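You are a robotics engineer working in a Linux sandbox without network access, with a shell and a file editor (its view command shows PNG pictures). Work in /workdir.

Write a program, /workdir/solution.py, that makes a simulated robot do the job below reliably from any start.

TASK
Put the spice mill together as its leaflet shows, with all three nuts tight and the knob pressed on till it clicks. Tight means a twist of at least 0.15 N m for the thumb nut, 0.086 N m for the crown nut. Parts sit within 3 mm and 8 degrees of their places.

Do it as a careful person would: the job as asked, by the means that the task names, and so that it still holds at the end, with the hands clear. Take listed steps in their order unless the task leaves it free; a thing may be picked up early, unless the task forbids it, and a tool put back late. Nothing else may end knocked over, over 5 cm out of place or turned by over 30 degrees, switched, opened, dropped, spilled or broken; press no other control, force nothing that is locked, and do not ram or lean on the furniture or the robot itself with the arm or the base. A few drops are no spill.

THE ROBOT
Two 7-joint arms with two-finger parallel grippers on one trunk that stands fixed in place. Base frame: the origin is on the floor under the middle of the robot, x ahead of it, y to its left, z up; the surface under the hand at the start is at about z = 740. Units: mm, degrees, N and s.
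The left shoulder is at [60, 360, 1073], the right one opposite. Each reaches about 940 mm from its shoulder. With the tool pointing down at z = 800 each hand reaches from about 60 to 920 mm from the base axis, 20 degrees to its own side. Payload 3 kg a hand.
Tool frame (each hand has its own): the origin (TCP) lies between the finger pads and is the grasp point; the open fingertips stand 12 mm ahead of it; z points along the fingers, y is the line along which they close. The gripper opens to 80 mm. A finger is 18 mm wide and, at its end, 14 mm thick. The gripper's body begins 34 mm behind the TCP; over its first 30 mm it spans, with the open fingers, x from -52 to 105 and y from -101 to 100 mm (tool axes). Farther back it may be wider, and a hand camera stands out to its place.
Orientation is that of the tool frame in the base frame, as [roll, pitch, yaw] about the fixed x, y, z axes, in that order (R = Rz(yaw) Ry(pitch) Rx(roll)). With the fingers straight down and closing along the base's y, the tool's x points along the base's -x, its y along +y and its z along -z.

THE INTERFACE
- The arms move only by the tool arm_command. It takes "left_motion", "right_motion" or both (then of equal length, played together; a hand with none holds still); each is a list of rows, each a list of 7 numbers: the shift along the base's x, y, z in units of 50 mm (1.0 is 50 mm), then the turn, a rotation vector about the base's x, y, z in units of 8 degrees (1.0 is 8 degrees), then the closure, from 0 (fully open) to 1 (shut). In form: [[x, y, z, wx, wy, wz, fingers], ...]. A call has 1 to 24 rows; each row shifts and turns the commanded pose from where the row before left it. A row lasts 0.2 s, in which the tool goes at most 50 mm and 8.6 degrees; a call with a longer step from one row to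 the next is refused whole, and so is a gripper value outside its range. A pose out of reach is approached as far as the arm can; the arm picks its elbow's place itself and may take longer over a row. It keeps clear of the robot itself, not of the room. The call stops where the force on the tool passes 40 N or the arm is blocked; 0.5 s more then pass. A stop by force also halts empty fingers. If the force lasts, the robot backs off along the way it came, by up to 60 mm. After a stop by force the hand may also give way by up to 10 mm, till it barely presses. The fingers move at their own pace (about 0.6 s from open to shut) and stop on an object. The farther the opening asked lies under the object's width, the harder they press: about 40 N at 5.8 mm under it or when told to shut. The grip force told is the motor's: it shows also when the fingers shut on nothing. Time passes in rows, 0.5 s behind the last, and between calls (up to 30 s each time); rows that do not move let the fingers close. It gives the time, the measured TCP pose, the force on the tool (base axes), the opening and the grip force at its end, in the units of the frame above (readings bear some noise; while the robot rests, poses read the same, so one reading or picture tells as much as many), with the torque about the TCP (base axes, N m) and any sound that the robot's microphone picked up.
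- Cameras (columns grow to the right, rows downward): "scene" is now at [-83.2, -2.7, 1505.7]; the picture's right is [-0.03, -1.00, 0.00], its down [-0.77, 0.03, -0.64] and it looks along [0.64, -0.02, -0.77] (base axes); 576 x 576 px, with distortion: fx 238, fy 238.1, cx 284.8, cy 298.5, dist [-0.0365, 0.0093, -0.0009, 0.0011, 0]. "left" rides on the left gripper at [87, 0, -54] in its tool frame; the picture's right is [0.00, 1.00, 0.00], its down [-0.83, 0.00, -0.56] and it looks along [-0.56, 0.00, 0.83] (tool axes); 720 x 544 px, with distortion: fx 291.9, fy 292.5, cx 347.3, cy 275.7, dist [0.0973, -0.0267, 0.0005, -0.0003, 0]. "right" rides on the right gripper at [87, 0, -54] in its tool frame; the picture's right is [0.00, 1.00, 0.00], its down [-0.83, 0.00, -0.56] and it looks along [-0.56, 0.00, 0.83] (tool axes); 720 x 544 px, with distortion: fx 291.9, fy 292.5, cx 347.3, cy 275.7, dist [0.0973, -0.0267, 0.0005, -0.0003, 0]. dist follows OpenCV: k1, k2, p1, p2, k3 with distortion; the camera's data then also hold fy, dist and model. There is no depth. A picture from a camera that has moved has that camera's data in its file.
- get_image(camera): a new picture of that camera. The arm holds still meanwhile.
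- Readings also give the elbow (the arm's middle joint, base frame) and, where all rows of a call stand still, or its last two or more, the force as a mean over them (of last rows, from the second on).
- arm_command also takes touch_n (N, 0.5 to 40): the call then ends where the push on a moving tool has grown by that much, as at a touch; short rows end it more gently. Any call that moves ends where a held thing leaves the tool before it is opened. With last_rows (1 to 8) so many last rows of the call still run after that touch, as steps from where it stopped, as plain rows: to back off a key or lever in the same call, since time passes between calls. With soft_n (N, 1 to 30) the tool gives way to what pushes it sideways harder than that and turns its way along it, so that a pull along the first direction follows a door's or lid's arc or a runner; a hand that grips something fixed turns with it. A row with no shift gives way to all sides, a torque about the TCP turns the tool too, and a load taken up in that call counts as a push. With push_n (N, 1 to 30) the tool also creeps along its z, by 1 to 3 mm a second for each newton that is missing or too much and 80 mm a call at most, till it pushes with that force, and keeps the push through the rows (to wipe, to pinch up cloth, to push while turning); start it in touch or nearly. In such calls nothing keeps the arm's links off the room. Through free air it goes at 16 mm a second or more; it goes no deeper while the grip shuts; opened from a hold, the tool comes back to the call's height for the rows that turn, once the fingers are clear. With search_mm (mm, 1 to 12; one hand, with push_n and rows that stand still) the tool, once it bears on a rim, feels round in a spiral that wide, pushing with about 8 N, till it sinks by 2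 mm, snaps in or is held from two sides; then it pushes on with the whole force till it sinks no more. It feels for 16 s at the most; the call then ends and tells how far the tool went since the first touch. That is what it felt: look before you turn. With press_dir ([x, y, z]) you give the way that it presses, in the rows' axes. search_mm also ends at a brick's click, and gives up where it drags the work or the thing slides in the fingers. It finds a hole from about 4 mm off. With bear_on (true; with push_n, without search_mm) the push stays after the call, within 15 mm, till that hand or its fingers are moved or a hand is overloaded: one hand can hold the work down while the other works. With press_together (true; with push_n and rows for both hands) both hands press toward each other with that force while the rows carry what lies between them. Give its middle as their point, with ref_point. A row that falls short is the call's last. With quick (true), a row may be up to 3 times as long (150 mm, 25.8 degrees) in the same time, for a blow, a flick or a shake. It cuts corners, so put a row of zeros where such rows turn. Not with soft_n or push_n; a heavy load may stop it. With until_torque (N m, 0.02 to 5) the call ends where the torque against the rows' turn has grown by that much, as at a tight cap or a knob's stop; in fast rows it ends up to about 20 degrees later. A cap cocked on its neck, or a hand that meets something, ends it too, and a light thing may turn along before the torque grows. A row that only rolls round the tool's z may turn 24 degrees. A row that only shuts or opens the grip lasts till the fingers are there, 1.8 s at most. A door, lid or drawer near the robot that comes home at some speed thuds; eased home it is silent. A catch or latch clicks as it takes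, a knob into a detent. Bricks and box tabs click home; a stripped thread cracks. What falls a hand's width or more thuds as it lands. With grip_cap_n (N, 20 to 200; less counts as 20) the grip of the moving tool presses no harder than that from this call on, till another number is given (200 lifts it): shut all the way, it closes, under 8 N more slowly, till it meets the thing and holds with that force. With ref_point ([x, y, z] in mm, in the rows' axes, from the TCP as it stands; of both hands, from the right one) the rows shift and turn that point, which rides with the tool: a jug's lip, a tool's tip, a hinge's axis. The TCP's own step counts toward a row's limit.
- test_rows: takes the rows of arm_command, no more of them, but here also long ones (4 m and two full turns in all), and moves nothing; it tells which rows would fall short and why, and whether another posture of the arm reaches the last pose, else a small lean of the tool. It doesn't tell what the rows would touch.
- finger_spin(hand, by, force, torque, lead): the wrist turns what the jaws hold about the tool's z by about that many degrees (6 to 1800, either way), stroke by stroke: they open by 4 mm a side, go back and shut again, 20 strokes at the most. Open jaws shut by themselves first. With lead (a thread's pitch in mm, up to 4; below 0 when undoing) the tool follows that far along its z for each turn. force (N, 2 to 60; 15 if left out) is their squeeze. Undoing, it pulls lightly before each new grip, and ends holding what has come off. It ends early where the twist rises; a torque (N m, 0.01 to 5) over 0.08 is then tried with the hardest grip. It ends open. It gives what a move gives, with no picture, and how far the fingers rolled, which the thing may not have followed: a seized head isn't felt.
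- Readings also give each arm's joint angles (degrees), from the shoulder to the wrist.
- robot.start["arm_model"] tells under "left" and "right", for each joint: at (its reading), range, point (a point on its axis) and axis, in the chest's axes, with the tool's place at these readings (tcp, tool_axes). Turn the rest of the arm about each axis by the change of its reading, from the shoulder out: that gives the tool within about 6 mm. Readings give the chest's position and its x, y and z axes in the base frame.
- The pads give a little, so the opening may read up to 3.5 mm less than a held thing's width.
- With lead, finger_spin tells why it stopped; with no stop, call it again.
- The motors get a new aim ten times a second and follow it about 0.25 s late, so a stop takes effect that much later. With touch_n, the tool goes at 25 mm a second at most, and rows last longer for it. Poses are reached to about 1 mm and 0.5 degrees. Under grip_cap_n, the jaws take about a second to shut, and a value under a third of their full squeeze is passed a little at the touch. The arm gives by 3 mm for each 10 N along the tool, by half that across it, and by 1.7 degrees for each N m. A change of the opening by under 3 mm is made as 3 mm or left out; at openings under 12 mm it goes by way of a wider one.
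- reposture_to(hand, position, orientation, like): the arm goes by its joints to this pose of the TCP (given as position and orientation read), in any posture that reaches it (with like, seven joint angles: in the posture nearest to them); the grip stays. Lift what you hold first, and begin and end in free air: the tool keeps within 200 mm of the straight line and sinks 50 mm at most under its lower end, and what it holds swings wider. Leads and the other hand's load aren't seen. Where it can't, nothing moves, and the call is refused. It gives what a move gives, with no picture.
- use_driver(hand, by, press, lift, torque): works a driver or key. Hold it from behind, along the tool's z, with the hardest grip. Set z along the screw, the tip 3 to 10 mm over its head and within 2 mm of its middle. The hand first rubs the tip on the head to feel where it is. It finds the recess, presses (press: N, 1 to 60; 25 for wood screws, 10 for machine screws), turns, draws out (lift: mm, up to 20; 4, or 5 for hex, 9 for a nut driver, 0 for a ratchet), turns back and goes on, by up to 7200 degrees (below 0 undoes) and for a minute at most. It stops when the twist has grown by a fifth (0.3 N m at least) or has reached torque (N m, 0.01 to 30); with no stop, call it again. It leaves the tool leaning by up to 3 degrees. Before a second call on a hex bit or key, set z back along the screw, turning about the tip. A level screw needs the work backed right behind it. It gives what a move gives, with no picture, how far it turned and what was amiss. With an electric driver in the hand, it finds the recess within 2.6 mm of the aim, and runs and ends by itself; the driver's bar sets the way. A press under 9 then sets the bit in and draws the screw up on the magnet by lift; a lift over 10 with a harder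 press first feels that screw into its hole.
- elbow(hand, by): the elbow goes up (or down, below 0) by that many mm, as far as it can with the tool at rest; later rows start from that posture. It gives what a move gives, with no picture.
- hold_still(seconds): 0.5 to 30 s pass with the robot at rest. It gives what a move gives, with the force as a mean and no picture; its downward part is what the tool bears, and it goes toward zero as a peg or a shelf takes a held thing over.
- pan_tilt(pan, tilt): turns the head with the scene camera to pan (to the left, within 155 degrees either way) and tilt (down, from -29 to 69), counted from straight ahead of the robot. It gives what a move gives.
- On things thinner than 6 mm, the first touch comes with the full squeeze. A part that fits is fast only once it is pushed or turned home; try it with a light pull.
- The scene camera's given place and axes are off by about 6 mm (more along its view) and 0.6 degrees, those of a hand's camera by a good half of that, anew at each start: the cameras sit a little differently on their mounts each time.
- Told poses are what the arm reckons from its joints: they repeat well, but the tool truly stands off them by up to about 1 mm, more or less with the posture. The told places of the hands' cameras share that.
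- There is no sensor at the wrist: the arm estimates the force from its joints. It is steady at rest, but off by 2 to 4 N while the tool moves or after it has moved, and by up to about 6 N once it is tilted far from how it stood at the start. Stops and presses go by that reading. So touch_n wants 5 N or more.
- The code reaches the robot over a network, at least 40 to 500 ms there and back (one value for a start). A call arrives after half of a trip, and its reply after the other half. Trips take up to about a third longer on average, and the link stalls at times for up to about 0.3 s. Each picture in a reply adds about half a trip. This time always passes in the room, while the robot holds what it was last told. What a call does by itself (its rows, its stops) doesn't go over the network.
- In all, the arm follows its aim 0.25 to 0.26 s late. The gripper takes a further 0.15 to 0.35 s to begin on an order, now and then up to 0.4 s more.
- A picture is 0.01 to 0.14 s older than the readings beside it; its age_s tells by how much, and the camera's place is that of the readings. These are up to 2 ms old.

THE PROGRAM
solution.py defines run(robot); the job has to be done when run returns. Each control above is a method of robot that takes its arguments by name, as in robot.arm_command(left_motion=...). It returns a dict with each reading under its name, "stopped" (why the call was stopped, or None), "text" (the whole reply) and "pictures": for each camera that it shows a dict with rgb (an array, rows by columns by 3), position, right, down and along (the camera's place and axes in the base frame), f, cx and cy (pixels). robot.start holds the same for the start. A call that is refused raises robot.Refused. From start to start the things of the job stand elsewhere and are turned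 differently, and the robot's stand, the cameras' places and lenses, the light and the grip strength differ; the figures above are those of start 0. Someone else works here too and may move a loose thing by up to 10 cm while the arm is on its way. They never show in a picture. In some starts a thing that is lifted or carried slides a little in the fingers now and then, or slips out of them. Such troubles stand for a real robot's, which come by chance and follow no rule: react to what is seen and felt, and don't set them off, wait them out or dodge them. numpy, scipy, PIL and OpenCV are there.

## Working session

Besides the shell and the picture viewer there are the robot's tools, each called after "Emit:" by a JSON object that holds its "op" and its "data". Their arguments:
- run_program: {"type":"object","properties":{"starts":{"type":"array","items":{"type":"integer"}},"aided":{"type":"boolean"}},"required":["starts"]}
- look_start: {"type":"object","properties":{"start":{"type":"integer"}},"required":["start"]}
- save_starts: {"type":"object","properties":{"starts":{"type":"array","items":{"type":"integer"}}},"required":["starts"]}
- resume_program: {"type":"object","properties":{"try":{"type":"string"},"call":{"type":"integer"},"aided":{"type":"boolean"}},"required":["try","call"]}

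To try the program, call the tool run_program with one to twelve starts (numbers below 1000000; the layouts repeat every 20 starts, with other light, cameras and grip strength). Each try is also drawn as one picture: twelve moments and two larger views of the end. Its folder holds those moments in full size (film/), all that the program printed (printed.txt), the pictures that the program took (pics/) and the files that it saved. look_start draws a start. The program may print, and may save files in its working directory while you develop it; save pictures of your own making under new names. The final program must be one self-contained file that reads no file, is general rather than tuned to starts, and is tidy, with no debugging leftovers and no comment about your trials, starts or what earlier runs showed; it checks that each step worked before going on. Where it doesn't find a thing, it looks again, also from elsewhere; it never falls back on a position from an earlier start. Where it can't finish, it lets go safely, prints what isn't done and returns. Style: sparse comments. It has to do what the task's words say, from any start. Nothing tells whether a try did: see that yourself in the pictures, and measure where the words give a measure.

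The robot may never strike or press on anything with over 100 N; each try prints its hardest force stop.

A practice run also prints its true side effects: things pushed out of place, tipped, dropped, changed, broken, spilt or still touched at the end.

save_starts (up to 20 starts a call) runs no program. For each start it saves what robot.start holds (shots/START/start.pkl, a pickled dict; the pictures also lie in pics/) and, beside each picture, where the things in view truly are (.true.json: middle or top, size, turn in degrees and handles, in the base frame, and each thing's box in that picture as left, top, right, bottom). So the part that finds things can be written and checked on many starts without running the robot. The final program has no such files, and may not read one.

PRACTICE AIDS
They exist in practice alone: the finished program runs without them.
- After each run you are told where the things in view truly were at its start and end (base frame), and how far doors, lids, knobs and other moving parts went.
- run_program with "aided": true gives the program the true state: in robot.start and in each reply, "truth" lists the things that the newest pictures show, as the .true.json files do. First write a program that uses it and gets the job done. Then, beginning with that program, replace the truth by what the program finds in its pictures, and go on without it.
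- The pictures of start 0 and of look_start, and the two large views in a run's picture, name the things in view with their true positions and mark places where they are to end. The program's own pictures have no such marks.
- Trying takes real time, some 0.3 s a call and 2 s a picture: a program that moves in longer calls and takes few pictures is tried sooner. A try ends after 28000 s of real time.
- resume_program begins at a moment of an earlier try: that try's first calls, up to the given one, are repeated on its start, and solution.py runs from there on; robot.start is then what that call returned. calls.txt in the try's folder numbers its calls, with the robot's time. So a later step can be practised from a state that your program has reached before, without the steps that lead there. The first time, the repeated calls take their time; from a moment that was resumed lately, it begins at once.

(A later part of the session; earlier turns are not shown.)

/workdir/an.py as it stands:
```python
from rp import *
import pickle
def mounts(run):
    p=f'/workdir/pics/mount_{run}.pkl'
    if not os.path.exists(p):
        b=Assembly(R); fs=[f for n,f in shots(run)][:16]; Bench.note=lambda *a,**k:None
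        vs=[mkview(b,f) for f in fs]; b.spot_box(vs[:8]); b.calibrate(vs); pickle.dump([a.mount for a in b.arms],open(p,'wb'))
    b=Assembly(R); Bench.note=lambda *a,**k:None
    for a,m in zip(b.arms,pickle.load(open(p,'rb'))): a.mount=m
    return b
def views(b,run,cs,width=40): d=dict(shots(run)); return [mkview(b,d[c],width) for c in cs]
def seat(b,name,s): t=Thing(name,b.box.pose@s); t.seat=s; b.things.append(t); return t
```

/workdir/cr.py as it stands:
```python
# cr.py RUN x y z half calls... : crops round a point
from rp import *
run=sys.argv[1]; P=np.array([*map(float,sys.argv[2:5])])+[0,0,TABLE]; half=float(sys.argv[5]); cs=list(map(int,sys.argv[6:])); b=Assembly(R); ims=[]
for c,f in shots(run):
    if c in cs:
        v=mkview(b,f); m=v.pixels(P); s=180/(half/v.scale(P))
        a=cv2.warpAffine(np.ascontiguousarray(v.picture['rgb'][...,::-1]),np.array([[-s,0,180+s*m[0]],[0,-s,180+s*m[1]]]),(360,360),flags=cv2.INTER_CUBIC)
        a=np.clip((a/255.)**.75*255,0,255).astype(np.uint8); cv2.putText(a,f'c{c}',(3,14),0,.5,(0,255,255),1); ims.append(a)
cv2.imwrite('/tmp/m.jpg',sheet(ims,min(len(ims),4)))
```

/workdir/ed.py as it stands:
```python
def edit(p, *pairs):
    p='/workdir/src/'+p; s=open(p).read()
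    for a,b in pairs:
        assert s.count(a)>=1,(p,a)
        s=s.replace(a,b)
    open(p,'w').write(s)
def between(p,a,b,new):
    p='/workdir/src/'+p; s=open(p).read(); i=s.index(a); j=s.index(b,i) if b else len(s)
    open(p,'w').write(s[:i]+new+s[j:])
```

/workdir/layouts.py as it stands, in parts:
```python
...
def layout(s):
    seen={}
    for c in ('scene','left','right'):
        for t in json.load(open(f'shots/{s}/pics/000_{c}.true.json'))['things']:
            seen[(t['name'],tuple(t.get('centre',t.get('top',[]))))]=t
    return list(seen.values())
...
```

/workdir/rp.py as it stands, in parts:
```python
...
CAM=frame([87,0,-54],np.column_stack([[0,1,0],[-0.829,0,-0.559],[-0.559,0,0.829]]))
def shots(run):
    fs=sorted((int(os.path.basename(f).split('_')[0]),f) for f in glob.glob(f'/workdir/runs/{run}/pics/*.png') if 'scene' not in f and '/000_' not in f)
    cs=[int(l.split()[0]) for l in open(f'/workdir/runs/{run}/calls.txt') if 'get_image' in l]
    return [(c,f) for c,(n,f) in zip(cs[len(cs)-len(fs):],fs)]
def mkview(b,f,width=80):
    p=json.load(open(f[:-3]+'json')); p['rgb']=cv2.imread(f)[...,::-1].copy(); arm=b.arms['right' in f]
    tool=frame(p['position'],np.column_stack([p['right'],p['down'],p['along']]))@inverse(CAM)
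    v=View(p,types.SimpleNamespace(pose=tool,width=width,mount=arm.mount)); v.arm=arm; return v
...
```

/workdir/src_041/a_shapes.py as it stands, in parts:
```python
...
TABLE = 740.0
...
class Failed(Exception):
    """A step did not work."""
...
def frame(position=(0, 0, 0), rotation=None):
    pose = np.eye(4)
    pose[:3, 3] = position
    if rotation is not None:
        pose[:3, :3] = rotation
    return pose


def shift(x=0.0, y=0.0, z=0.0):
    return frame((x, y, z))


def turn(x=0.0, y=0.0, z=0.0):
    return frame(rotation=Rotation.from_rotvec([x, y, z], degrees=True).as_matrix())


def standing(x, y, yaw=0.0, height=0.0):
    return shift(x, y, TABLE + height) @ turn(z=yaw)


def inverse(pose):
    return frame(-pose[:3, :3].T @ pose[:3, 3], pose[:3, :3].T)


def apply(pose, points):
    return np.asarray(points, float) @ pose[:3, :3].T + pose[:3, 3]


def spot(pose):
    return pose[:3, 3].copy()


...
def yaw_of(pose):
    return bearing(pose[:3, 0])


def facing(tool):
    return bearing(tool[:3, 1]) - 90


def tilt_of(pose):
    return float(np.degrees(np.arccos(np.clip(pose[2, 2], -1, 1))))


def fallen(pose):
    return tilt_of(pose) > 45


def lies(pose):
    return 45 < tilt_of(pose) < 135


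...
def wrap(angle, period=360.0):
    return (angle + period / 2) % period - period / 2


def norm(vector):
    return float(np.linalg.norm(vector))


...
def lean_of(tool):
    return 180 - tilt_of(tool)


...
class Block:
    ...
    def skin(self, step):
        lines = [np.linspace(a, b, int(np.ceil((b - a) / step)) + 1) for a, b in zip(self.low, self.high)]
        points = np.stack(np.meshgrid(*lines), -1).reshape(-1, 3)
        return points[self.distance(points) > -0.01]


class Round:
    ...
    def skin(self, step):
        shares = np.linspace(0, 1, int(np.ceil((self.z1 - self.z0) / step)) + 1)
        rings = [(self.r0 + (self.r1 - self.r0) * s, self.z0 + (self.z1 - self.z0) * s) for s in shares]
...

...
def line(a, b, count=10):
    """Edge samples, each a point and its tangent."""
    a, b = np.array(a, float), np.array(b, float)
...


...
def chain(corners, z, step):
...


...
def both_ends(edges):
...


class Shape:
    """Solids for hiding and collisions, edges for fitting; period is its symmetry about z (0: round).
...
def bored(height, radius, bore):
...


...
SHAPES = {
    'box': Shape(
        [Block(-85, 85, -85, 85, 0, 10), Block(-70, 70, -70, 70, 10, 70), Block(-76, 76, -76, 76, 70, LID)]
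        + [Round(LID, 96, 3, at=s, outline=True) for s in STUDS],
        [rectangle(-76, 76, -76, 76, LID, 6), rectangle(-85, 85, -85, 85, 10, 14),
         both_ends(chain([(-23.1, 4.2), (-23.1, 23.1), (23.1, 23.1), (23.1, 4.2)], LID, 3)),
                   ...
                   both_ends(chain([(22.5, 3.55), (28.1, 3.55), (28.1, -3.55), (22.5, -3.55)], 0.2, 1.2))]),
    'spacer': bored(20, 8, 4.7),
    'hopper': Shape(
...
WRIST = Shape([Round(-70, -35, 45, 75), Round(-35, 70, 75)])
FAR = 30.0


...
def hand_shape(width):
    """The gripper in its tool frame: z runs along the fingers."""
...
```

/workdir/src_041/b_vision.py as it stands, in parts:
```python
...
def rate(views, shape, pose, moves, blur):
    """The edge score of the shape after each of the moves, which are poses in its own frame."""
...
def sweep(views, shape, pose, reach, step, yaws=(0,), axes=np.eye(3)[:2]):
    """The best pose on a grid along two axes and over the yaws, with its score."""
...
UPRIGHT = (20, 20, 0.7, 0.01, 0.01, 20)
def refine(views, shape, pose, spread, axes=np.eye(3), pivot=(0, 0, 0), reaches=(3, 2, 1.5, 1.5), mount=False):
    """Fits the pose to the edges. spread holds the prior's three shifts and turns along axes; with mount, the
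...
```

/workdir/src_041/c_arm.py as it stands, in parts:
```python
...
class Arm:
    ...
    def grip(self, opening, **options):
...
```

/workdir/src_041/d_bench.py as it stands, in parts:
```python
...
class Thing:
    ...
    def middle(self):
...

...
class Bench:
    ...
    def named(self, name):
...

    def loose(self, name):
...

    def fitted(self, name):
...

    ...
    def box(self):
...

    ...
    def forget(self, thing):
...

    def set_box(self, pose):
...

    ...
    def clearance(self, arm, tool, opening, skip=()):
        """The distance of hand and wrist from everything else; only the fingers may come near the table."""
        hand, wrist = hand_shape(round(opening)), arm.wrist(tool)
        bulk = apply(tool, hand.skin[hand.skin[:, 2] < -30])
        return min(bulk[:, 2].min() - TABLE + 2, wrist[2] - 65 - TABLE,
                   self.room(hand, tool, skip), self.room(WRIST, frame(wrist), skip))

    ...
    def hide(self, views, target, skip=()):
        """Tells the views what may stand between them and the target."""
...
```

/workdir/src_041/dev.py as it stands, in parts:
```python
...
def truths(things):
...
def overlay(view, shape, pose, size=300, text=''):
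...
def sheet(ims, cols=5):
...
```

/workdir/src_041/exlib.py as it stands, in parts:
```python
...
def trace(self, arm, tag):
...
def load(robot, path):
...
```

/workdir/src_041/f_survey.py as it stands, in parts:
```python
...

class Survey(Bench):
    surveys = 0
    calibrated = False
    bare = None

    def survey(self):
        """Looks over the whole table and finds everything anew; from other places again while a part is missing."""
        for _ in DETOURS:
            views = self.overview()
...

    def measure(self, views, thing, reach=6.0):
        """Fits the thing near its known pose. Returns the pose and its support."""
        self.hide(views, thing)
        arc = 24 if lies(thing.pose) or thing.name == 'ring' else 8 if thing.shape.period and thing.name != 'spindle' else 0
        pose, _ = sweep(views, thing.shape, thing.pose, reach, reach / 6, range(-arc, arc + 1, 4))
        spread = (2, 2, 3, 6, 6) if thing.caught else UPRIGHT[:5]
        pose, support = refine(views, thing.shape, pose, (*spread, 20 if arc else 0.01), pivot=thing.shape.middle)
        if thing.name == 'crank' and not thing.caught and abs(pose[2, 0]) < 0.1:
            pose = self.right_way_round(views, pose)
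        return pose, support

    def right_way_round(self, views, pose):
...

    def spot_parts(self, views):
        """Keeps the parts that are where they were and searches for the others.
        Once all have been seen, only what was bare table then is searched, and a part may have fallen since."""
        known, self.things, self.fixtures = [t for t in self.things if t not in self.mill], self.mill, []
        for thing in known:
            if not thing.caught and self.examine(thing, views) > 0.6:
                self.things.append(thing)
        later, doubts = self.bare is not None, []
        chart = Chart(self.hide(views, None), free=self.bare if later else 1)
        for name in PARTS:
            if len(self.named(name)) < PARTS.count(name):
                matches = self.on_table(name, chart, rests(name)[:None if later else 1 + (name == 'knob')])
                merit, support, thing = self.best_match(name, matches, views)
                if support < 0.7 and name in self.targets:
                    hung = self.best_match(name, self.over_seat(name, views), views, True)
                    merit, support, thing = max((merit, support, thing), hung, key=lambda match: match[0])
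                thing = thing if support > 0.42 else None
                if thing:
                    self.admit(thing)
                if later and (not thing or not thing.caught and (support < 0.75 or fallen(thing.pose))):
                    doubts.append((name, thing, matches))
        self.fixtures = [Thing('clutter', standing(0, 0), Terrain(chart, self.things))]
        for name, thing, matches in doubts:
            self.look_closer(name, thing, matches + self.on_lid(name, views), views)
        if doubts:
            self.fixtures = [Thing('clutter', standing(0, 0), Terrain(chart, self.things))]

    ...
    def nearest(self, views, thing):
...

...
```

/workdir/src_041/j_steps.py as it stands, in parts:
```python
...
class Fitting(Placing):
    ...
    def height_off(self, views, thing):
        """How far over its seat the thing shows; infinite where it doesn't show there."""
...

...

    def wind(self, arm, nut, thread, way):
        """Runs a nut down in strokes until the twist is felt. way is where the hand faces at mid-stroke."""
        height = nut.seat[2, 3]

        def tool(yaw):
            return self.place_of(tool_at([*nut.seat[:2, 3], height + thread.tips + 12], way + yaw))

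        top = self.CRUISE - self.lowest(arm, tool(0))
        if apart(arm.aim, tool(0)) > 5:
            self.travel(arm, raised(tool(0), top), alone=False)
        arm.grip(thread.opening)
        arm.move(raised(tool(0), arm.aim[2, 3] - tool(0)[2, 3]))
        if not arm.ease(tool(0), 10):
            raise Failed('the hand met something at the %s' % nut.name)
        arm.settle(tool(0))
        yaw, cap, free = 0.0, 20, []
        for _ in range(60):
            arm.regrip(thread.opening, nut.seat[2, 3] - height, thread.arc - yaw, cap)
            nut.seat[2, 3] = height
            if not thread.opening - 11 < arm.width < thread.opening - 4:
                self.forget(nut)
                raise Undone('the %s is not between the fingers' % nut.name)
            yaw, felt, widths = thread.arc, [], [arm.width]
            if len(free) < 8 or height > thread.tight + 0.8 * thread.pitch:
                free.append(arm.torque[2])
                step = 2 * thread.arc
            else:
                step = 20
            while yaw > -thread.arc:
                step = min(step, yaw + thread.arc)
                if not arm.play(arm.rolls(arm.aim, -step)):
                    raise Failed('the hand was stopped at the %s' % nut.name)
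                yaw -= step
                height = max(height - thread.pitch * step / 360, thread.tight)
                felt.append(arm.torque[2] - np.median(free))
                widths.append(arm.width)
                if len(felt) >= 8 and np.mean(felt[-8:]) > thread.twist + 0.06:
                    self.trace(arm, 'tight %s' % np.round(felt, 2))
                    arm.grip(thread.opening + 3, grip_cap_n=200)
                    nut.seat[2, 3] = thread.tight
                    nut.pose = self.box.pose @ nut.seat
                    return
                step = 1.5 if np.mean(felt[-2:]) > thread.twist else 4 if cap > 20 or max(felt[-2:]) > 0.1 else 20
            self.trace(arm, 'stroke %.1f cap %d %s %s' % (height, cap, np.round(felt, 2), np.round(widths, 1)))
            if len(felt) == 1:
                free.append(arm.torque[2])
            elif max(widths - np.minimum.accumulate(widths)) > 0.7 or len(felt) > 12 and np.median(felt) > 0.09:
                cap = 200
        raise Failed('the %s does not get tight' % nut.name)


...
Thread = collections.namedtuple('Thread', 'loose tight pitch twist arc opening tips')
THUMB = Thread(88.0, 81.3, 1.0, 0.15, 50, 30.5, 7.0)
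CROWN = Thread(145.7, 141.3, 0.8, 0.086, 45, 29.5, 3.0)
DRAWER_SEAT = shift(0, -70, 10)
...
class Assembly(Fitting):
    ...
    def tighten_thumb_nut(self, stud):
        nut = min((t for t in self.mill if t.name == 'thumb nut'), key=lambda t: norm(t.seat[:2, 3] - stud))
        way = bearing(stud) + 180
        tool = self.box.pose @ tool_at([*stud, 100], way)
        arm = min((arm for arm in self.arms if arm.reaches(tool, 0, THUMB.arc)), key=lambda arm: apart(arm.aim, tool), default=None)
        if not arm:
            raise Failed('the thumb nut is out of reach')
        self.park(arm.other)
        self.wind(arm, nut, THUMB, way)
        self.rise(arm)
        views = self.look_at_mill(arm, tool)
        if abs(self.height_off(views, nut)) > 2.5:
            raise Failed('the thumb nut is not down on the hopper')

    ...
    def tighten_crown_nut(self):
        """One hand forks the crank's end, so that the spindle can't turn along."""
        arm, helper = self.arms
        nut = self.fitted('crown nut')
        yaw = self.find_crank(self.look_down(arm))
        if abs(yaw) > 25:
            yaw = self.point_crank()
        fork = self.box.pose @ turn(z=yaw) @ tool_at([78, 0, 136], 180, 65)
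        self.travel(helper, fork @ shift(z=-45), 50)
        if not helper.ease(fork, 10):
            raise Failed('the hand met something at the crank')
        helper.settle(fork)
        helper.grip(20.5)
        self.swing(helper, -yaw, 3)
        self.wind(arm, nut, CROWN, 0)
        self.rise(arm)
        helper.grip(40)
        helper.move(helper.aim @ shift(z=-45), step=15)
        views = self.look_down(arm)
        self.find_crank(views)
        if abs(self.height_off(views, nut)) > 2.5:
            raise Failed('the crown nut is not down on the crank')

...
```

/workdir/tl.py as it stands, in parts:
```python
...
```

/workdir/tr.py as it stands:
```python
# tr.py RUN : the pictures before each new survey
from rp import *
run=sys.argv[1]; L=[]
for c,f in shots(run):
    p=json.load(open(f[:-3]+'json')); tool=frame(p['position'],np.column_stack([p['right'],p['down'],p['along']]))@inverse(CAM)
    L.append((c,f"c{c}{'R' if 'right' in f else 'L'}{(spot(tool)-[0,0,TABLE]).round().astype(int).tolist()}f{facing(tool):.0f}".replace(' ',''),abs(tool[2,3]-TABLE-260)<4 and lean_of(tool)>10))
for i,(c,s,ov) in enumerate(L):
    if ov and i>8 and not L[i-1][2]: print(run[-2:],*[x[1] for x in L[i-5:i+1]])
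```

View /tmp/m.jpg

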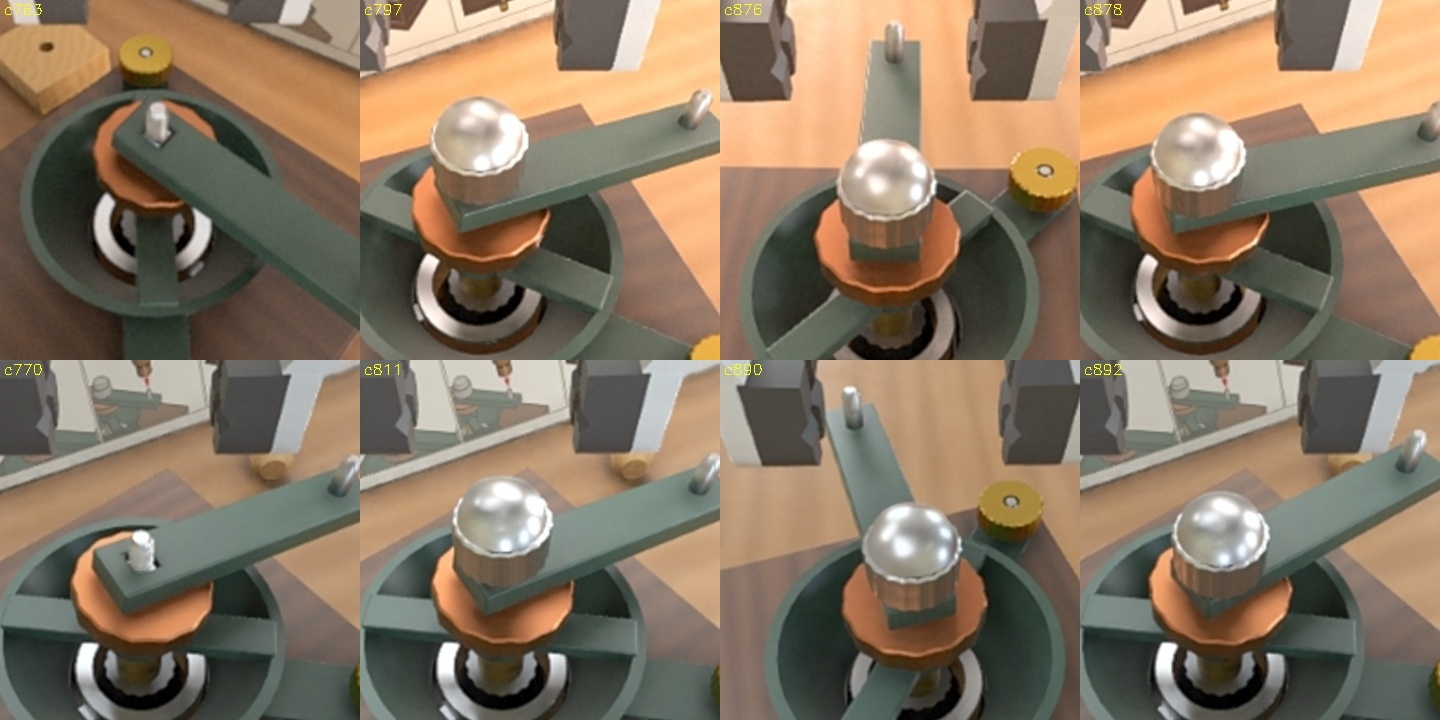

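```bash
cd /workdir; export OMP_NUM_THREADS=1; cat src/ex18.py; cat k47.py; for r in "69 797 876" "71 811 890" "72 1 1"; do set -- $r; sed -n "$2,$3p" runs/041_start$1/calls.txt | awk 'NR>1{printf "%.1f ",$2-p}{p=$2}'; echo; done; for s in 65 73 70 66; do python3 tr.py 041_start$s | cut -c1-200 | head -4; done
```

```text
def run(robot):
    b=load(robot,'038_start47/step13'); b.arms[1].aim=b.arms[1].pose; b.patience=0
    steps=list(b.steps())[14:15]; b.steps=lambda:steps; b.survey=lambda:None
    b.work()
from an import *
os.chdir('/tmp'); exec(open('/workdir/src/exlib.py').read()); os.chdir('/workdir')
b=survey('038_start47'); b.robot=types.SimpleNamespace(n=773)
for t in b.things:
    s={'drawer':DRAWER_SEAT,'spindle':shift(z=48),'cone':shift(z=66.5),'ring':shift(z=70),'spacer':shift(z=86.5),'hopper':shift(z=78)@turn(z=-45),'washer':shift(z=120),'collar':shift(z=125),'crank':shift(z=133)}.get(t.name)
    t.seat=s
for t,s in zip(b.named('thumb nut'),STUDS): t.seat=shift(*s,81.3)
b.set_box(standing(667,-12.4,-77.3))
b.arms[0].parked=True; b.arms[0].aim=b.arms[0].rest; b.arms[1].aim=None; b.arms[1].opening=29
save(b,'/workdir/runs/038_start47/step13')
4.6 1.5 5.7 3.8 1.0 1.2 1.1 1.1 1.2 1.3 0.9 1.5 4.1 1.5 0.9 1.0 2.1 1.1 1.1 1.2 1.1 1.1 2.7 1.7 3.7 1.8 3.5 1.7 3.5 1.7 3.7 1.7 3.5 1.7 3.5 1.9 3.3 1.7 4.2 1.7 4.0 1.7 4.3 1.8 4.0 1.8 4.1 1.7 4.3 1.8 4.1 1.7 4.4 1.7 4.0 1.7 4.3 1.8 4.0 1.7 3.9 0.9 0.9 0.9 1.0 0.9 0.9 0.9 1.0 1.3 0.9 1.1 1.3 1.0 1.3 1.9 5.1 1.6 0.2 
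1.5 4.0 1.1 5.9 3.7 1.0 1.3 0.8 1.3 4.2 0.9 0.8 0.9 2.0 1.1 1.0 1.1 1.0 1.1 3.0 1.7 4.1 2.1 3.9 1.6 3.9 1.6 4.7 1.6 3.5 1.6 3.5 1.6 4.1 1.6 3.7 1.6 3.5 1.6 3.7 1.6 3.7 1.6 3.7 1.6 4.6 1.6 4.1 1.8 3.9 1.7 3.9 1.6 3.9 1.6 4.1 1.6 3.7 0.8 0.9 0.8 0.9 0.9 0.8 0.9 0.9 0.8 1.3 0.8 1.1 1.2 0.9 1.3 1.4 5.4 0.9 1.3 1.3 0.1 

65 c205L[682,-6,203]f-9 c207L[682,-6,204]f-79 c220L[682,-5,190]f-79 c222L[681,-5,195]f-100 c224L[682,-5,195]f-30 c230L[470,369,260]f20
65 c289L[683,-37,139]f-86 c291L[692,-34,180]f-139 c293L[693,-35,139]f-69 c295L[684,-37,181]f-16 c297L[683,-37,139]f-86 c302L[500,280,260]f-20
73 c260L[678,-12,203]f-19 c262L[677,-12,204]f-89 c274L[678,-13,191]f-89 c276L[677,-13,195]f-101 c278L[678,-12,195]f-31 c280L[469,371,260]f20
73 c305R[661,-23,200]f-31 c309L[629,121,190]f-31 c311L[578,-59,214]f-31 c313L[659,-3,200]f29 c315L[658,-3,200]f-91 c318L[498,280,260]f-20
73 c342R[661,-24,200]f-31 c346L[631,120,189]f-31 c348L[580,-60,214]f-31 c350L[661,-3,200]f29 c352L[661,-5,199]f-91 c354L[520,329,259]f0
73 c378R[661,-24,200]f-31 c382L[628,119,189]f-31 c384L[580,-59,215]f-31 c386L[660,-2,200]f29 c388L[661,-4,201]f-91 c391L[469,370,260]f20
70 c122L[742,194,81]f-47 c125L[631,83,259]f-23 c135L[629,84,192]f-23 c137L[447,149,182]f10 c139L[447,147,60]f-60 c146L[472,369,261]f20
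70 c846R[641,-368,65]f-222 c852R[642,-368,21]f-222 c855R[455,-14,76]f-222 c863R[459,-19,180]f-227 c865R[460,-19,74]f63 c868R[499,-280,260]f20
70 c909R[473,-46,182]f6 c911R[473,-47,65]f-64 c921R[474,-46,21]f-64 c925R[456,-23,76]f56 c936R[472,-47,65]f-63 c944R[519,-331,259]f-0
70 c980R[475,-46,182]f6 c982R[476,-46,64]f-63 c992R[474,-46,20]f-63 c996R[460,-23,76]f56 c1007R[472,-45,66]f-64 c1015R[469,-368,261]f-20
66 c33L[565,-55,215]f-32 c35L[647,2,199]f28 c37L[646,0,201]f-92 c41R[660,-12,184]f-25 c43R[660,-12,154]f45 c54R[470,-370,259]f-20
66 c104L[723,78,189]f-23 c107L[561,125,158]f45 c109L[562,124,158]f-25 c111L[463,184,103]f-94 c113L[464,185,102]f-23 c116L[501,279,260]f-20
66 c157R[423,-38,104]f41 c160L[550,186,111]f50 c162L[551,186,111]f-19 c165L[733,13,189]f43 c167L[733,12,189]f-27 c170L[521,330,260]f0
66 c222L[563,125,158]f-25 c226R[661,-12,184]f-25 c228R[661,-12,153]f45 c240R[541,-40,180]f20 c242R[541,39,180]f-20 c245R[470,-370,260]f-20
```

```bash
cd /workdir; export OMP_NUM_THREADS=1; for f in runs/036_start1{1,3,5,7}/log.txt; do echo $f; sed -n '/done 14 /,/done 15 /p' $f | grep -E "stroke|tight " | awk 'NR>19' | sed -E 's/ +/ /g; s/\| t=[0-9.]+ left p=\[[-0-9. ]+ ([0-9.]+) ?\].*/z\1/' | cut -c1-170 | head -9; done
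python3 cr.py 041_start73 678 -13 85 50 262 274 276 278; cp /tmp/m.jpg /tmp/m1.jpg; python3 cr.py 041_start65 682 -5 85 50 207 220 222 224; cp /tmp/m.jpg /tmp/m2.jpg; python3 cr.py 041_start70 468 -35 20 60 863 865 911 921; cp /tmp/m.jpg /tmp/m3.jpg; python3 cr.py 041_start70 462 -28 45 60 855 925 936 996; cp /tmp/m.jpg /tmp/m4.jpg; python3 -c "
import cv2,numpy as np
cv2.imwrite('/tmp/m.jpg',np.vstack([cv2.imread(f'/tmp/m{i}.jpg') for i in (1,2,3,4)]))"
```

```text
runs/036_start11/log.txt
runs/036_start13/log.txt
 c787 stroke 141.7 cap 20 [-0.13 0.07 -0.05 0.05 -0.04] [20.9 20.9 20.9 20.9 20.9 20.9] z157.6
 c794 stroke 141.5 cap 20 [ 0.09 -0.09 0.01 0.07 -0.04 -0.08] [20.9 20.9 20.9 20.9 20.9 20.9 20.9] z157.4
 c800 stroke 141.3 cap 20 [-0.19 -0.1 0.07 0.03 -0.1 ] [20.9 20.9 20.9 20.9 20.9 20.9] z158.4
 c810 stroke 141.3 cap 20 [0.17 0.04 0.02 0.1 0.04 0.11 0.12 0.03 0.03] [20.9 20.9 20.9 20.9 20.9 20.9 20.9 20.9 20.9 20.9] z157.3
 c821 tight [ 0.05 -0.13 0.04 0.16 0.14 0.14 0.2 0.18 0.18 0.18] z157.4
runs/036_start15/log.txt
 c876 stroke 141.7 cap 20 [-0.01 0. 0.07 0. 0. ] [20.8 20.8 20.8 20.8 20.8 20.8] z157.1
 c882 stroke 141.5 cap 20 [ 0.02 0.06 0. -0.06 -0.04] [20.8 20.8 20.8 20.8 20.8 20.8] z157.3
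 c888 stroke 141.3 cap 20 [-0.07 -0.07 0.04 -0.03 -0.13] [20.8 20.8 20.8 20.8 20.8 20.8] z156.8
 c894 stroke 141.3 cap 20 [-0.07 -0.07 -0.13 0.01 -0.07] [20.8 20.8 20.8 20.8 20.8 20.8] z157.1
 c900 stroke 141.3 cap 20 [-0.01 0. -0.07 -0.11 -0.05] [20.8 20.8 20.8 20.8 20.8 20.8] z156.6
 c909 tight [0.18 0.21 0.14 0.13 0.14 0.15 0.17 0.26] z157.1
runs/036_start17/log.txt
 c779 stroke 141.7 cap 20 [-0.02 0.09 -0.05 0.06 0.01] [20.9 20.9 20.9 20.9 20.9 20.9] z157.1
 c785 stroke 141.5 cap 20 [ 0.01 -0.06 0.04 -0.04 0.03] [20.9 20.9 20.9 20.9 20.9 20.9] z157.9
 c791 stroke 141.3 cap 20 [-0.14 -0.1 -0.04 -0.06 -0.1 ] [20.9 20.9 20.9 20.9 20.9 20.9] z156.6
 c797 stroke 141.3 cap 20 [-0.1 -0.04 -0.22 -0.1 -0.08] [20.9 20.9 20.9 20.9 20.9 20.9] z156.2
 c803 stroke 141.3 cap 20 [-0.1 0.02 -0.01 -0.03 0.12] [20.9 20.9 20.9 20.9 20.9 20.9] z156.8
 c815 stroke 141.3 cap 20 [0.04 0.06 0.04 0.16 0.1 0.1 0.16 0.19 0.14 0.18 0.1 ] [20.9 20.9 20.9 20.9 20.9 20.9 20.9 20.9 20.9 20.9 20.9 20.9] z156.7
 c821 stroke 141.3 cap 20 [ 0.01 -0.2 0.1 -0.16 -0.12] [20.9 22.3 20.9 22.1 21.9 20.9] z156.7
 c830 tight [0.28 0.26 0.24 0.29 0.26 0.3 0.28 0.34] z156.6
```

View /tmp/m.jpg

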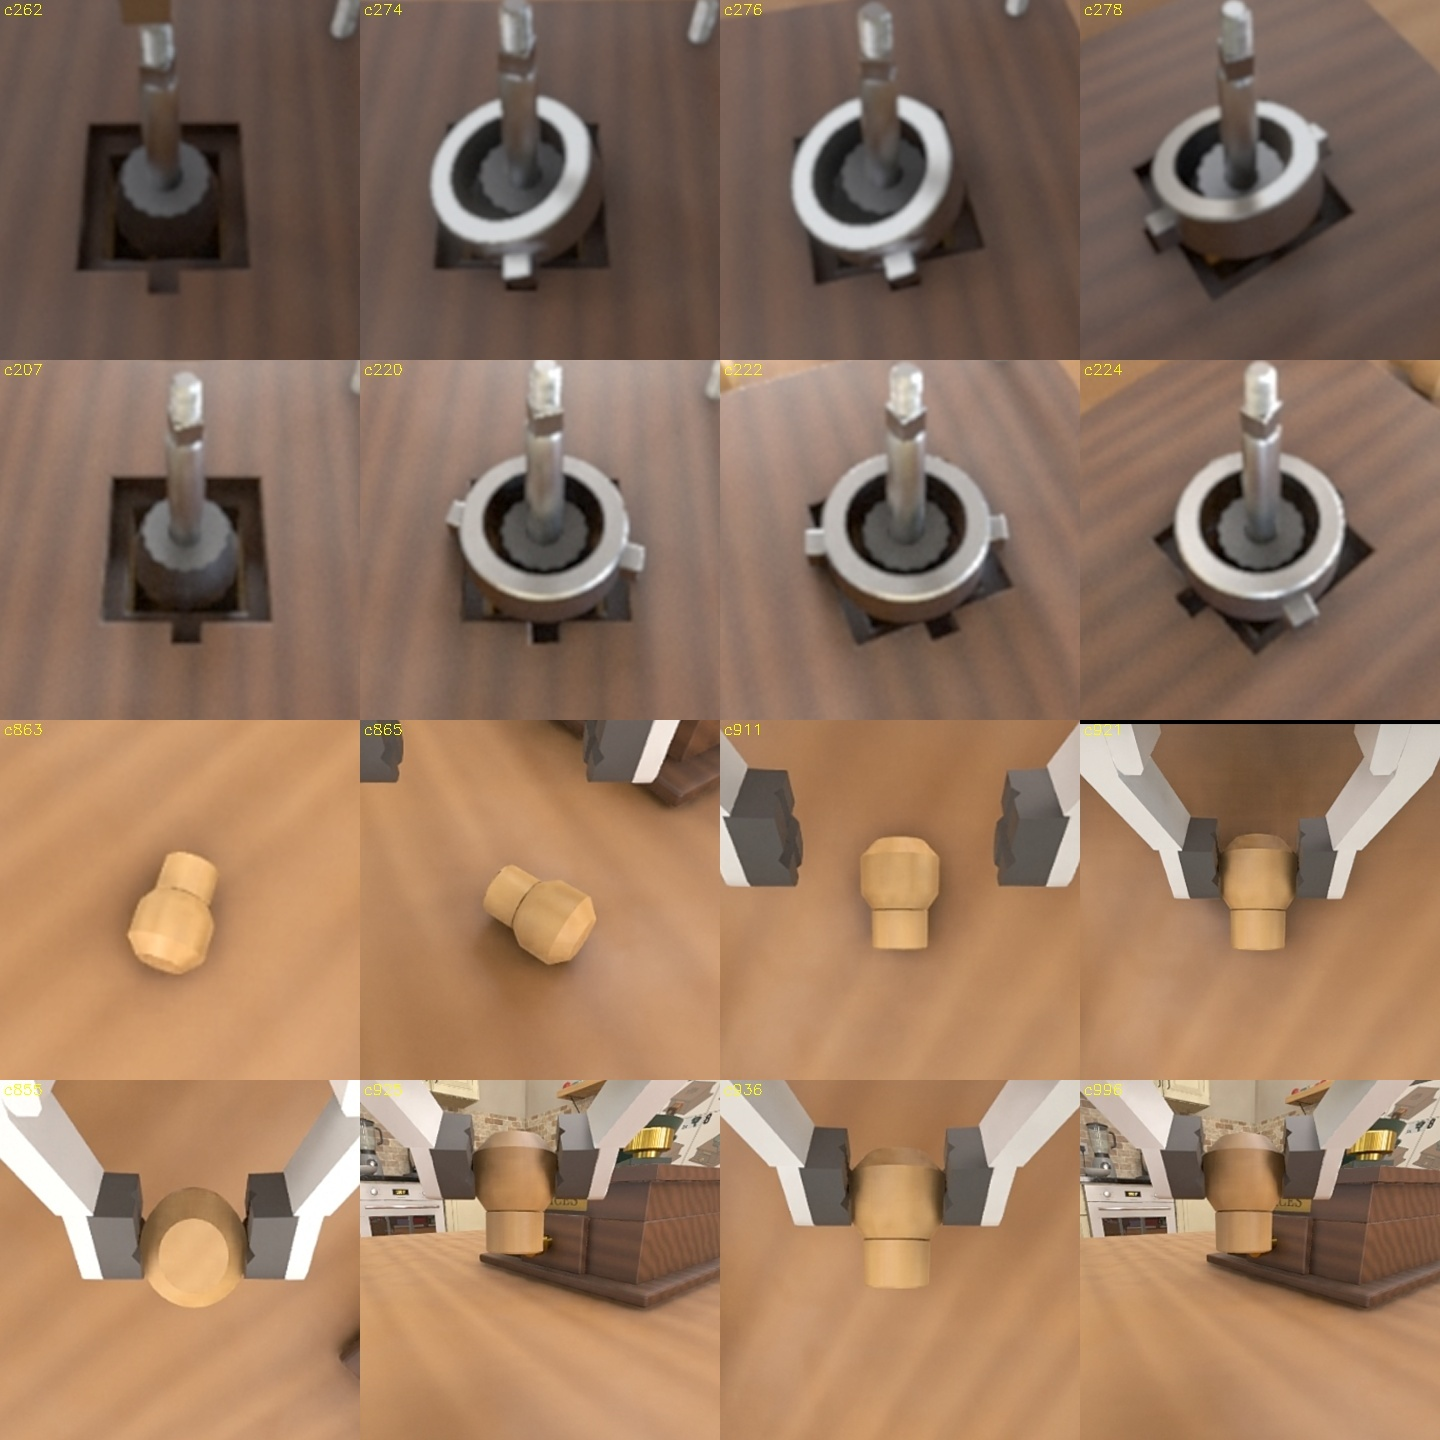

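```bash
cd /workdir; export OMP_NUM_THREADS=1; cat > a70.py <<'E'
from an import *
def tool_of(f):
    p=json.load(open(f[:-3]+'json')); return frame(p['position'],np.column_stack([p['right'],p['down'],p['along']]))@inverse(CAM)
d=dict(shots('041_start70'))
for c in (852,855,921,925,996):
    t=tool_of(d[c]); sk=hand_shape(40).skin; z=apply(t,sk)[:,2]-TABLE
    print(c,spot(t).round(1),round(facing(t)),round(lean_of(t),1),'x.z',t[2,0].round(2),'lowest',z.min().round(1),sk[z.argmin()].round(), 'bulk',z[sk[:,2]<-30].min().round(1))
E
python3 a70.py; sed -n "925,936p" runs/041_start70/calls.txt | awk 'NR>1{printf "%.1f ",$2-p}{p=$2}'; echo; python3 tl.py 041_start65 185 400 | cut -c1-50 | grep -vE " (2[56][0-9])\]" | tr '\n' ';' | sed 's/  */ /g'; echo;  python3 tl.py 041_start73 240 280 | tr '\n' ';' | sed 's/  */ /g'; python3 cr.py 041_start65 437 117 10 50 $(python3 tl.py 041_start65 185 206 | awk '{print substr($1,2)}' | tail -5 | head -3 | tr '\n' ' ') ; cp /tmp/m.jpg /tmp/m1.jpg; python3 cr.py 041_start65 682 -5 195 60 205 207; cp /tmp/m.jpg /tmp/m2.jpg; python3 cr.py 041_start73 678 -13 195 60 260 262;  python3 -c "
import cv2,numpy as np
cv2.imwrite('/tmp/m.jpg',np.hstack([cv2.resize(cv2.imread(f'/tmp/m{i}.jpg'),None,fx=.7,fy=.7) for i in (1,2,'')]))"
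```

```text
852 [ 641.7 -367.8  760.7] -222 24.4 x.z -0.41 lowest 5.9 [  9. -34.  12.] bulk 18.0
855 [454.8 -14.2 816.4] -222 65.7 x.z 0.91 lowest 45.8 [-53. -17. -43.] bulk 45.8
921 [473.5 -46.4 760.8] -64 46.7 x.z 0.73 lowest 5.9 [-9. 34. 12.] bulk 11.7
925 [456.1 -23.2 816.2] 56 37.1 x.z -0.6 lowest 47.4 [110. -16. -47.] bulk 47.4
996 [459.6 -22.8 816.2] 56 37.5 x.z -0.61 lowest 46.5 [110.  16. -47.] bulk 46.5
1.4 1.1 1.5 1.1 0.9 0.9 2.1 2.7 5.6 1.8 0.2 
c186 369.6s L [436 117 180] f3 l1;c188 373.4s L [436 116 66] f-68 l1;c190 377.8s L [437 115 180] f-137 l1;c192 381.6s L [438 115 66] f-67 l1;c202 394.4s L [437 114 21] f-77 l1;c205 399.9s L [682 -6 203] f-9 l1;c207 403.3s L [682 -6 204] f-79 l1;c220 419.8s L [682 -5 190] f-79 l1;c222 422.1s L [681 -5 195] f-100 l1;c224 425.4s L [682 -5 195] f-30 l1;c248 467.9s R [541 19 190] f30 l1;c250 470.6s R [ 674 -113 216] f30 l25;c252 474.4s R [664 -14 201] f90 l1;c255 480.3s R [664 -15 201] f-30 l1;c259 489.8s L [633 128 191] f-31 l1;c261 492.7s L [585 -52 216] f-30 l25;c263 496.5s L [665 6 201] f29 l1;c265 501.2s L [664 4 201] f-91 l1;c267 535.1s L [692 -35 181] f-139 l3;c269 538.8s L [693 -35 139] f-69 l3;c271 542.7s L [684 -37 181] f-16 l1;c273 546.4s L [684 -38 138] f-86 l1;c275 550.2s L [693 -34 180] f-138 l1;c277 553.9s L [694 -35 139] f-68 l1;c279 557.6s L [684 -38 180] f-16 l1;c281 561.2s L [683 -37 139] f-86 l1;c283 565.0s L [692 -35 180] f-138 l1;c285 568.6s L [694 -35 138] f-68 l1;c287 572.4s L [684 -36 181] f-16 l1;c289 576.0s L [683 -37 139] f-86 l1;c291 579.8s L [692 -34 180] f-139 l1;c293 583.4s L [693 -35 139] f-69 l1;c295 587.2s L [684 -37 181] f-16 l1;c297 590.8s L [683 -37 139] f-86 l1;c320 629.8s R [540 18 191] f30 l1;c322 632.5s R [ 673 -113 215] f30 l25;c324 636.3s R [663 -15 201] f90 l1;c326 640.9s R [663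 -16 201] f-30 l1;c330 650.9s L [631 128 192] f-30 l1;c332 653.5s L [584 -52 216] f-31 l25;c334 657.3s L [665 6 202] f29 l1;c336 662.1s L [663 5 201] f-91 l1;c340 703.7s R [713 -8 180] f64 l2;c342 707.2s R [713 -8 138] f-6 l2;c352 719.8s R [713 -7 94] f-5 l1;c355 725.7s R [442 -28 59] f84 l1;c363 737.6s R [440 -60 180] f-226 l1;c365 741.5s R [440 -59 65] f64 l1;c374 752.9s R [440 -60 21] f63 l1;c377 758.0s R [681 -4 203] f11 l1;c379 761.5s R [680 -4 203] f81 l1;c387 772.4s R [681 -4 190] f81 l1;c390 782.6s L [381 37 181] f-5 l1;c392 786.4s L [381 37 65] f-75 l1;c400 796.2s L [381 38 20] f-75 l1;
c243 401.1s L [678 -12 191] f-29 l1;c245 404.7s L [448 299 181] f26 l1;c247 408.1s L [448 298 66] f-44 l1;c257 419.0s L [449 298 20] f-44 l1;c260 424.1s L [678 -12 203] f-19 l1;c262 427.2s L [677 -12 204] f-89 l1;c274 440.5s L [678 -13 191] f-89 l1;c276 442.1s L [677 -13 195] f-101 l1;c278 445.1s L [678 -12 195] f-31 l1;c280 449.0s L [469 371 260] f20 l24;
```

View /tmp/m.jpg

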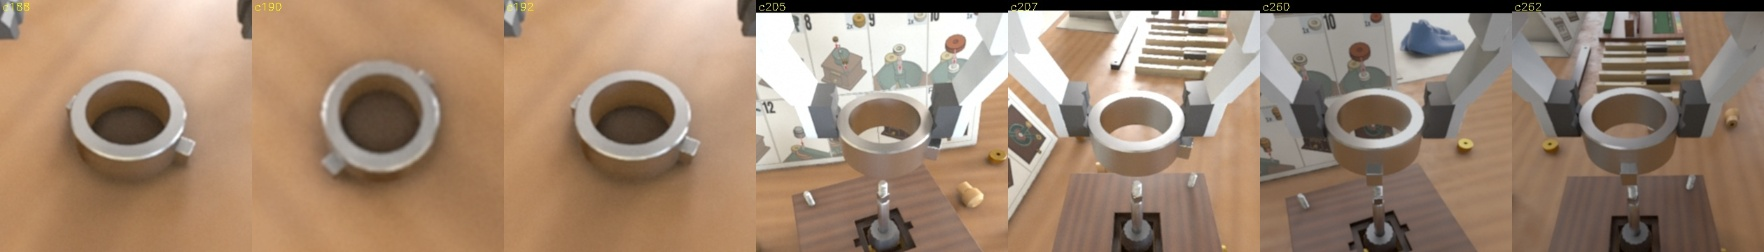

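```bash
cd /workdir; export OMP_NUM_THREADS=1; python3 - <<'E'
from ed import *
edit('a_shapes.py',("""    'spacer': bored(20, 8, 4.7),""","""    'ring lugs': Shape(
        [Round(0, 16, 22.3), Block(-28.1, 28.1, -3.55, 3.55, 0, 8)],
        [both_ends(chain([(22.5, 3.55), (28.1, 3.55), (28.1, -3.55), (22.5, -3.55)], z, 1.2)) for z in (0.2, 7.8)]
        + [both_ends(line((28.1, y, 1), (28.1, y, 7), 5)) for y in (-3.55, 3.55)], period=180),
    'spacer': bored(20, 8, 4.7),"""))
between('f_survey.py',"    def measure(self, views, thing, reach=6.0):","    def spot_parts(",'''    def measure(self, views, thing, reach=6.0):
        """Fits the thing near its known pose. Returns the pose and its support."""
        self.hide(views, thing)
        arc = 24 if lies(thing.pose) or thing.name == 'ring' else 8 if thing.shape.period and thing.name != 'spindle' else 0
        pose, _ = sweep(views, thing.shape, thing.pose, reach, reach / 6, range(-arc, arc + 1, 4))
        spread = (*((2, 2, 3, 6, 6) if thing.caught else UPRIGHT[:5]), 20 if arc else 0.01)
        pose, support = refine(views, thing.shape, pose, spread, pivot=thing.shape.middle)
        other = turned_by_marks(views, thing, pose)
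        return (pose, support) if other is pose else refine(views, thing.shape, other, spread, pivot=thing.shape.middle)

''')
edit('f_survey.py',("""class Survey(Bench):""",'''def turned_by_marks(views, thing, pose):
    """The outlines of ring and crank fit in other turns too; only the lugs, or the pin and the hole, tell which is true."""
    if thing.name == 'ring' and not fallen(pose):
        marks, others = SHAPES['ring lugs'], [pose @ turn(z=yaw) for yaw in range(9, 172, 3)]
    elif thing.name == 'crank' and not thing.caught and abs(pose[2, 0]) < 0.1:
        marks, others = SHAPES['crank ends'], [pose @ shift(2 * thing.shape.middle[0]) @ turn(z=180)]
    else:
        return pose
    return max([pose] + others, key=lambda other: rate(views, marks, other, [np.eye(4)], 0.6)[0] + 0.04 * (other is pose))


class Survey(Bench):'''))
edit('d_bench.py',("""        bulk = apply(tool, hand.skin[hand.skin[:, 2] < -30])
""","""        bulk = apply(tool, np.vstack([hand.skin[hand.skin[:, 2] < -30], CAMERA_NOSE]))
"""))
edit('a_shapes.py',("""FAR = 30.0
""","""CAMERA_NOSE = [(110, y, -34) for y in (-20, 20)]
FAR = 30.0
"""))
edit('j_steps.py',
('''    def wind(self, arm, nut, thread, way):
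        """Runs a nut down in strokes until the twist is felt. way is where the hand faces at mid-stroke."""''',
'''    def wind(self, arm, nut, thread, way, relieve=lambda: None):
        """Runs a nut down in strokes until the twist is felt, and felt again in a fresh grip after relieve has been called.
        way is where the hand faces at mid-stroke."""'''),
("""        yaw, cap, free = 0.0, 20, []
        for _ in range(60):""","""        yaw, cap, free, felt_at = 0.0, 20, [], -np.inf
        for stroke in range(70):"""),
("""            else:
                step = 20
""","""            else:
                step = 4 if stroke == felt_at + 1 else 20
"""),
("""                    arm.grip(thread.opening + 3, grip_cap_n=200)
                    nut.seat[2, 3] = thread.tight
""","""                    arm.grip(thread.opening + 3, grip_cap_n=200)
                    if stroke > felt_at + 2:
                        felt_at = stroke
                        relieve()
                        break
                    nut.seat[2, 3] = thread.tight
"""),
("""            self.trace(arm, 'stroke %.1f cap %d %s %s' % (height, cap, np.round(felt, 2), np.round(widths, 1)))""",
"""            self.trace(arm, 'stroke %.1f cap %d %s %s other %s' % (height, cap, np.round(felt, 2), np.ptp(widths).round(1), arm.other.force))"""),
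("CROWN = Thread(145.7, 141.3, 0.8, 0.086, 45, 29.5, 3.0)","CROWN = Thread(145.7, 141.3, 0.8, 0.086, 45, 29.5, 4.0)"),
("""        self.wind(arm, nut, CROWN, 0)
""","""        self.wind(arm, nut, CROWN, 0, lambda: (helper.grip(32), helper.grip(20.5)))
"""),
("""        if abs(self.height_off(views, nut)) > 2.5:
            raise Failed('the crown nut is not down""","""        if abs(self.height_off(views, nut)) > 2.5 or tilt_of(self.fitted('crank').pose) > 2.8:
            raise Failed('the crown nut is not down"""))
E
cat > rl.py <<'E'
# rl.py RUN... : the ring's turn, started from a wrong one
from an import *
import layouts
os.chdir('/tmp'); exec(open('/workdir/src/exlib.py').read()); os.chdir('/workdir')
def tool_of(f):
    p=json.load(open(f[:-3]+'json')); return frame(p['position'],np.column_stack([p['right'],p['down'],p['along']]))@inverse(CAM)
for run in sys.argv[1:]:
    b=mounts(run); L=int(run.split('start')[1])%20
    true=[p for n,p in truths(layouts.layout(L)) if n=='ring'][0]
    S=shots(run); T=[tool_of(f) for c,f in S]
    sets=[('sv',[mkview(b,f) for c,f in S[:16]])]
    k=[i for i in range(16,len(S)) if T[i][2,3]-TABLE<30 and norm((spot(T[i])-spot(true))[:2])<8]
    if k: sets.append(('pick',[mkview(b,f,65) for c,f in S[k[0]-2:k[0]]]))
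    out=[]
    for tag,vs in sets:
        t=Thing('ring',true@turn(z=75)); b.things=[t]; v=b.nearest(vs,t) if tag=='sv' else vs
        t0=time.time(); p,s=b.measure(v,t,4); t0=time.time()-t0
        sc=np.array([rate(v,SHAPES['ring lugs'],p@turn(z=y),[np.eye(4)],.6)[0] for y in [0,*range(15,166,3)]])
        out.append('%s err %.1f s%.2f %.2f/%.2f %.1fs'%(tag,wrap(yaw_of(p)-yaw_of(true),180),s,sc[0],sc[1:].max(),t0))
    print(run[-2:],*out,flush=True)
E
(python3 rl.py $(cd runs; ls -d 040_start*) > /tmp/f1.txt 2>&1 &); python3 rl.py $(cd runs; ls -d 041_start*); sleep 3; cat /tmp/f1.txt
```

```text
64 sv err 0.5 s0.86 0.34/0.19 0.9s pick err 0.5 s0.81 0.38/0.20 0.5s
65 sv err 0.1 s0.74 0.27/0.17 0.9s pick err 0.8 s0.72 0.32/0.20 0.4s
66 sv err -0.2 s0.73 0.26/0.17 0.9s pick err 0.3 s0.88 0.40/0.23 0.5s
67 sv err -0.1 s0.82 0.26/0.16 0.8s pick err 0.3 s0.88 0.33/0.16 0.5s
68 sv err 0.4 s0.82 0.25/0.13 0.9s pick err 0.1 s0.86 0.30/0.16 0.4s
69 sv err -0.0 s0.86 0.37/0.21 0.9s pick err 0.0 s0.86 0.35/0.20 0.5s
70 sv err 0.6 s0.92 0.28/0.17 0.9s pick err 0.2 s0.91 0.36/0.19 0.5s
71 sv err -0.1 s0.88 0.29/0.18 0.9s pick err 0.2 s0.88 0.37/0.22 0.5s
72 sv err 0.5 s0.95 0.32/0.22 0.9s pick err -0.5 s0.83 0.37/0.17 0.4s
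73 sv err 0.5 s0.78 0.30/0.15 0.9s pick err -0.3 s0.73 0.36/0.19 0.5s
54 sv err -0.6 s0.81 0.33/0.16 0.9s pick err -0.0 s0.87 0.37/0.17 0.4s
55 sv err 0.2 s0.69 0.27/0.18 0.9s pick err 0.5 s0.68 0.33/0.20 0.4s
56 sv err -0.5 s0.79 0.34/0.21 0.9s pick err -0.4 s0.91 0.37/0.21 0.5s
57 sv err 0.7 s0.84 0.27/0.16 0.9s pick err 0.1 s0.87 0.35/0.19 0.5s
58 sv err -0.3 s0.93 0.31/0.19 0.9s pick err -0.5 s0.89 0.40/0.19 0.5s
59 sv err 0.0 s0.95 0.30/0.14 0.7s pick err -0.6 s0.85 0.36/0.16 0.4s
60 sv err 0.6 s0.83 0.27/0.17 0.9s pick err 0.6 s0.92 0.36/0.19 0.5s
61 sv err -0.2 s0.86 0.34/0.24 0.9s pick err -0.4 s0.91 0.38/0.22 0.5s
62 sv err 0.2 s0.91 0.30/0.16 0.9s
63 sv err 0.4 s0.79 0.29/0.17 0.9s pick err -0.0 s0.87 0.32/0.19 0.5s
```

```bash
cd /workdir; export OMP_NUM_THREADS=1; cat > a73.py <<'E'
from an import *
run='041_start73'; b=survey(run); S=shots(run)
for n,s in (('drawer',DRAWER_SEAT),('spindle',shift(z=48)),('cone',shift(z=66.5))): b.loose(n).seat=s
b.set_box(standing(678,-13,-89)); b.forget(b.loose('ring')); b.targets['ring']=shift(z=70)
b.loose('spacer').pose=standing(382,61); b.loose('collar').pose=standing(501,180)
Survey.look_closer=lambda s,*a: print('closer',a[0])
for first in (280,318,354):
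    survey(run,first,b); r=b.named('ring')
    print(first,[(fmt(t.pose),t.caught,fmt(inverse(b.box.pose)@t.pose)) for t in r],[(round(s,2)) for n,p,s in b.log if n=='ring'])
pickle.dump([(t.name,t.pose,t.seat,t.caught) for t in b.things],open('/tmp/s73.pkl','wb'))
t=b.loose('ring'); vs=b.nearest([mkview(b,f) for c,f in S if 354<=c<=388],t)
cv2.imwrite('/tmp/m.jpg',sheet([overlay(v,t.shape,t.pose,300) for v in vs],4))
E
python3 a73.py; grep -n "def fallen" -A3 src/a_shapes.py;  grep -n "def lies" -A3 src/a_shapes.py; grep -n "def yaw_of" -A3 src/a_shapes.py
```

```text
280 [('[677.12 -12.81 75.88 yaw -88.45 tilt 17.41]', True, '[0.33 -0.84 -663.44 yaw 0.29 tilt 17.40]')] [0.16, 0.14, 0.14, 0.14, 0.15, 0.15, 0.15, 0.13, 0.21, 0.22, 0.13, 0.15, 0.14, 0.11, 0.16, 0.14, 0.12, 0.14, 0.61, 0.62, 0.61, 0.45, 0.62, 0.41, 0.31, 0.25, 0.28, 0.21, 0.23]
318 [('[677.21 -12.76 76.00 yaw -88.34 tilt 16.96]', True, '[0.26 -0.82 -663.21 yaw 0.39 tilt 16.95]')] [0.15, 0.13, 0.15, 0.2, 0.21, 0.14, 0.12, 0.15, 0.14, 0.14, 0.13, 0.22, 0.17, 0.2, 0.15, 0.17, 0.23, 0.13, 0.15, 0.66, 0.66, 0.66, 0.44, 0.68, 0.36, 0.36, 0.34, 0.27, 0.21, 0.24]
354 [('[677.01 -12.79 75.83 yaw -88.04 tilt 17.43]', True, '[0.31 -0.95 -663.26 yaw 0.71 tilt 17.43]')] [0.15, 0.12, 0.15, 0.24, 0.14, 0.24, 0.18, 0.12, 0.13, 0.21, 0.19, 0.14, 0.21, 0.12, 0.13, 0.2, 0.19, 0.15, 0.66, 0.66, 0.66, 0.43, 0.65, 0.38, 0.32, 0.36, 0.26, 0.23, 0.25]
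73:def fallen(pose):
74-    return tilt_of(pose) > 45
75-
76-
77:def lies(pose):
78-    return 45 < tilt_of(pose) < 135
79-
80-
61:def yaw_of(pose):
62-    return bearing(pose[:3, 0])
63-
64-
```

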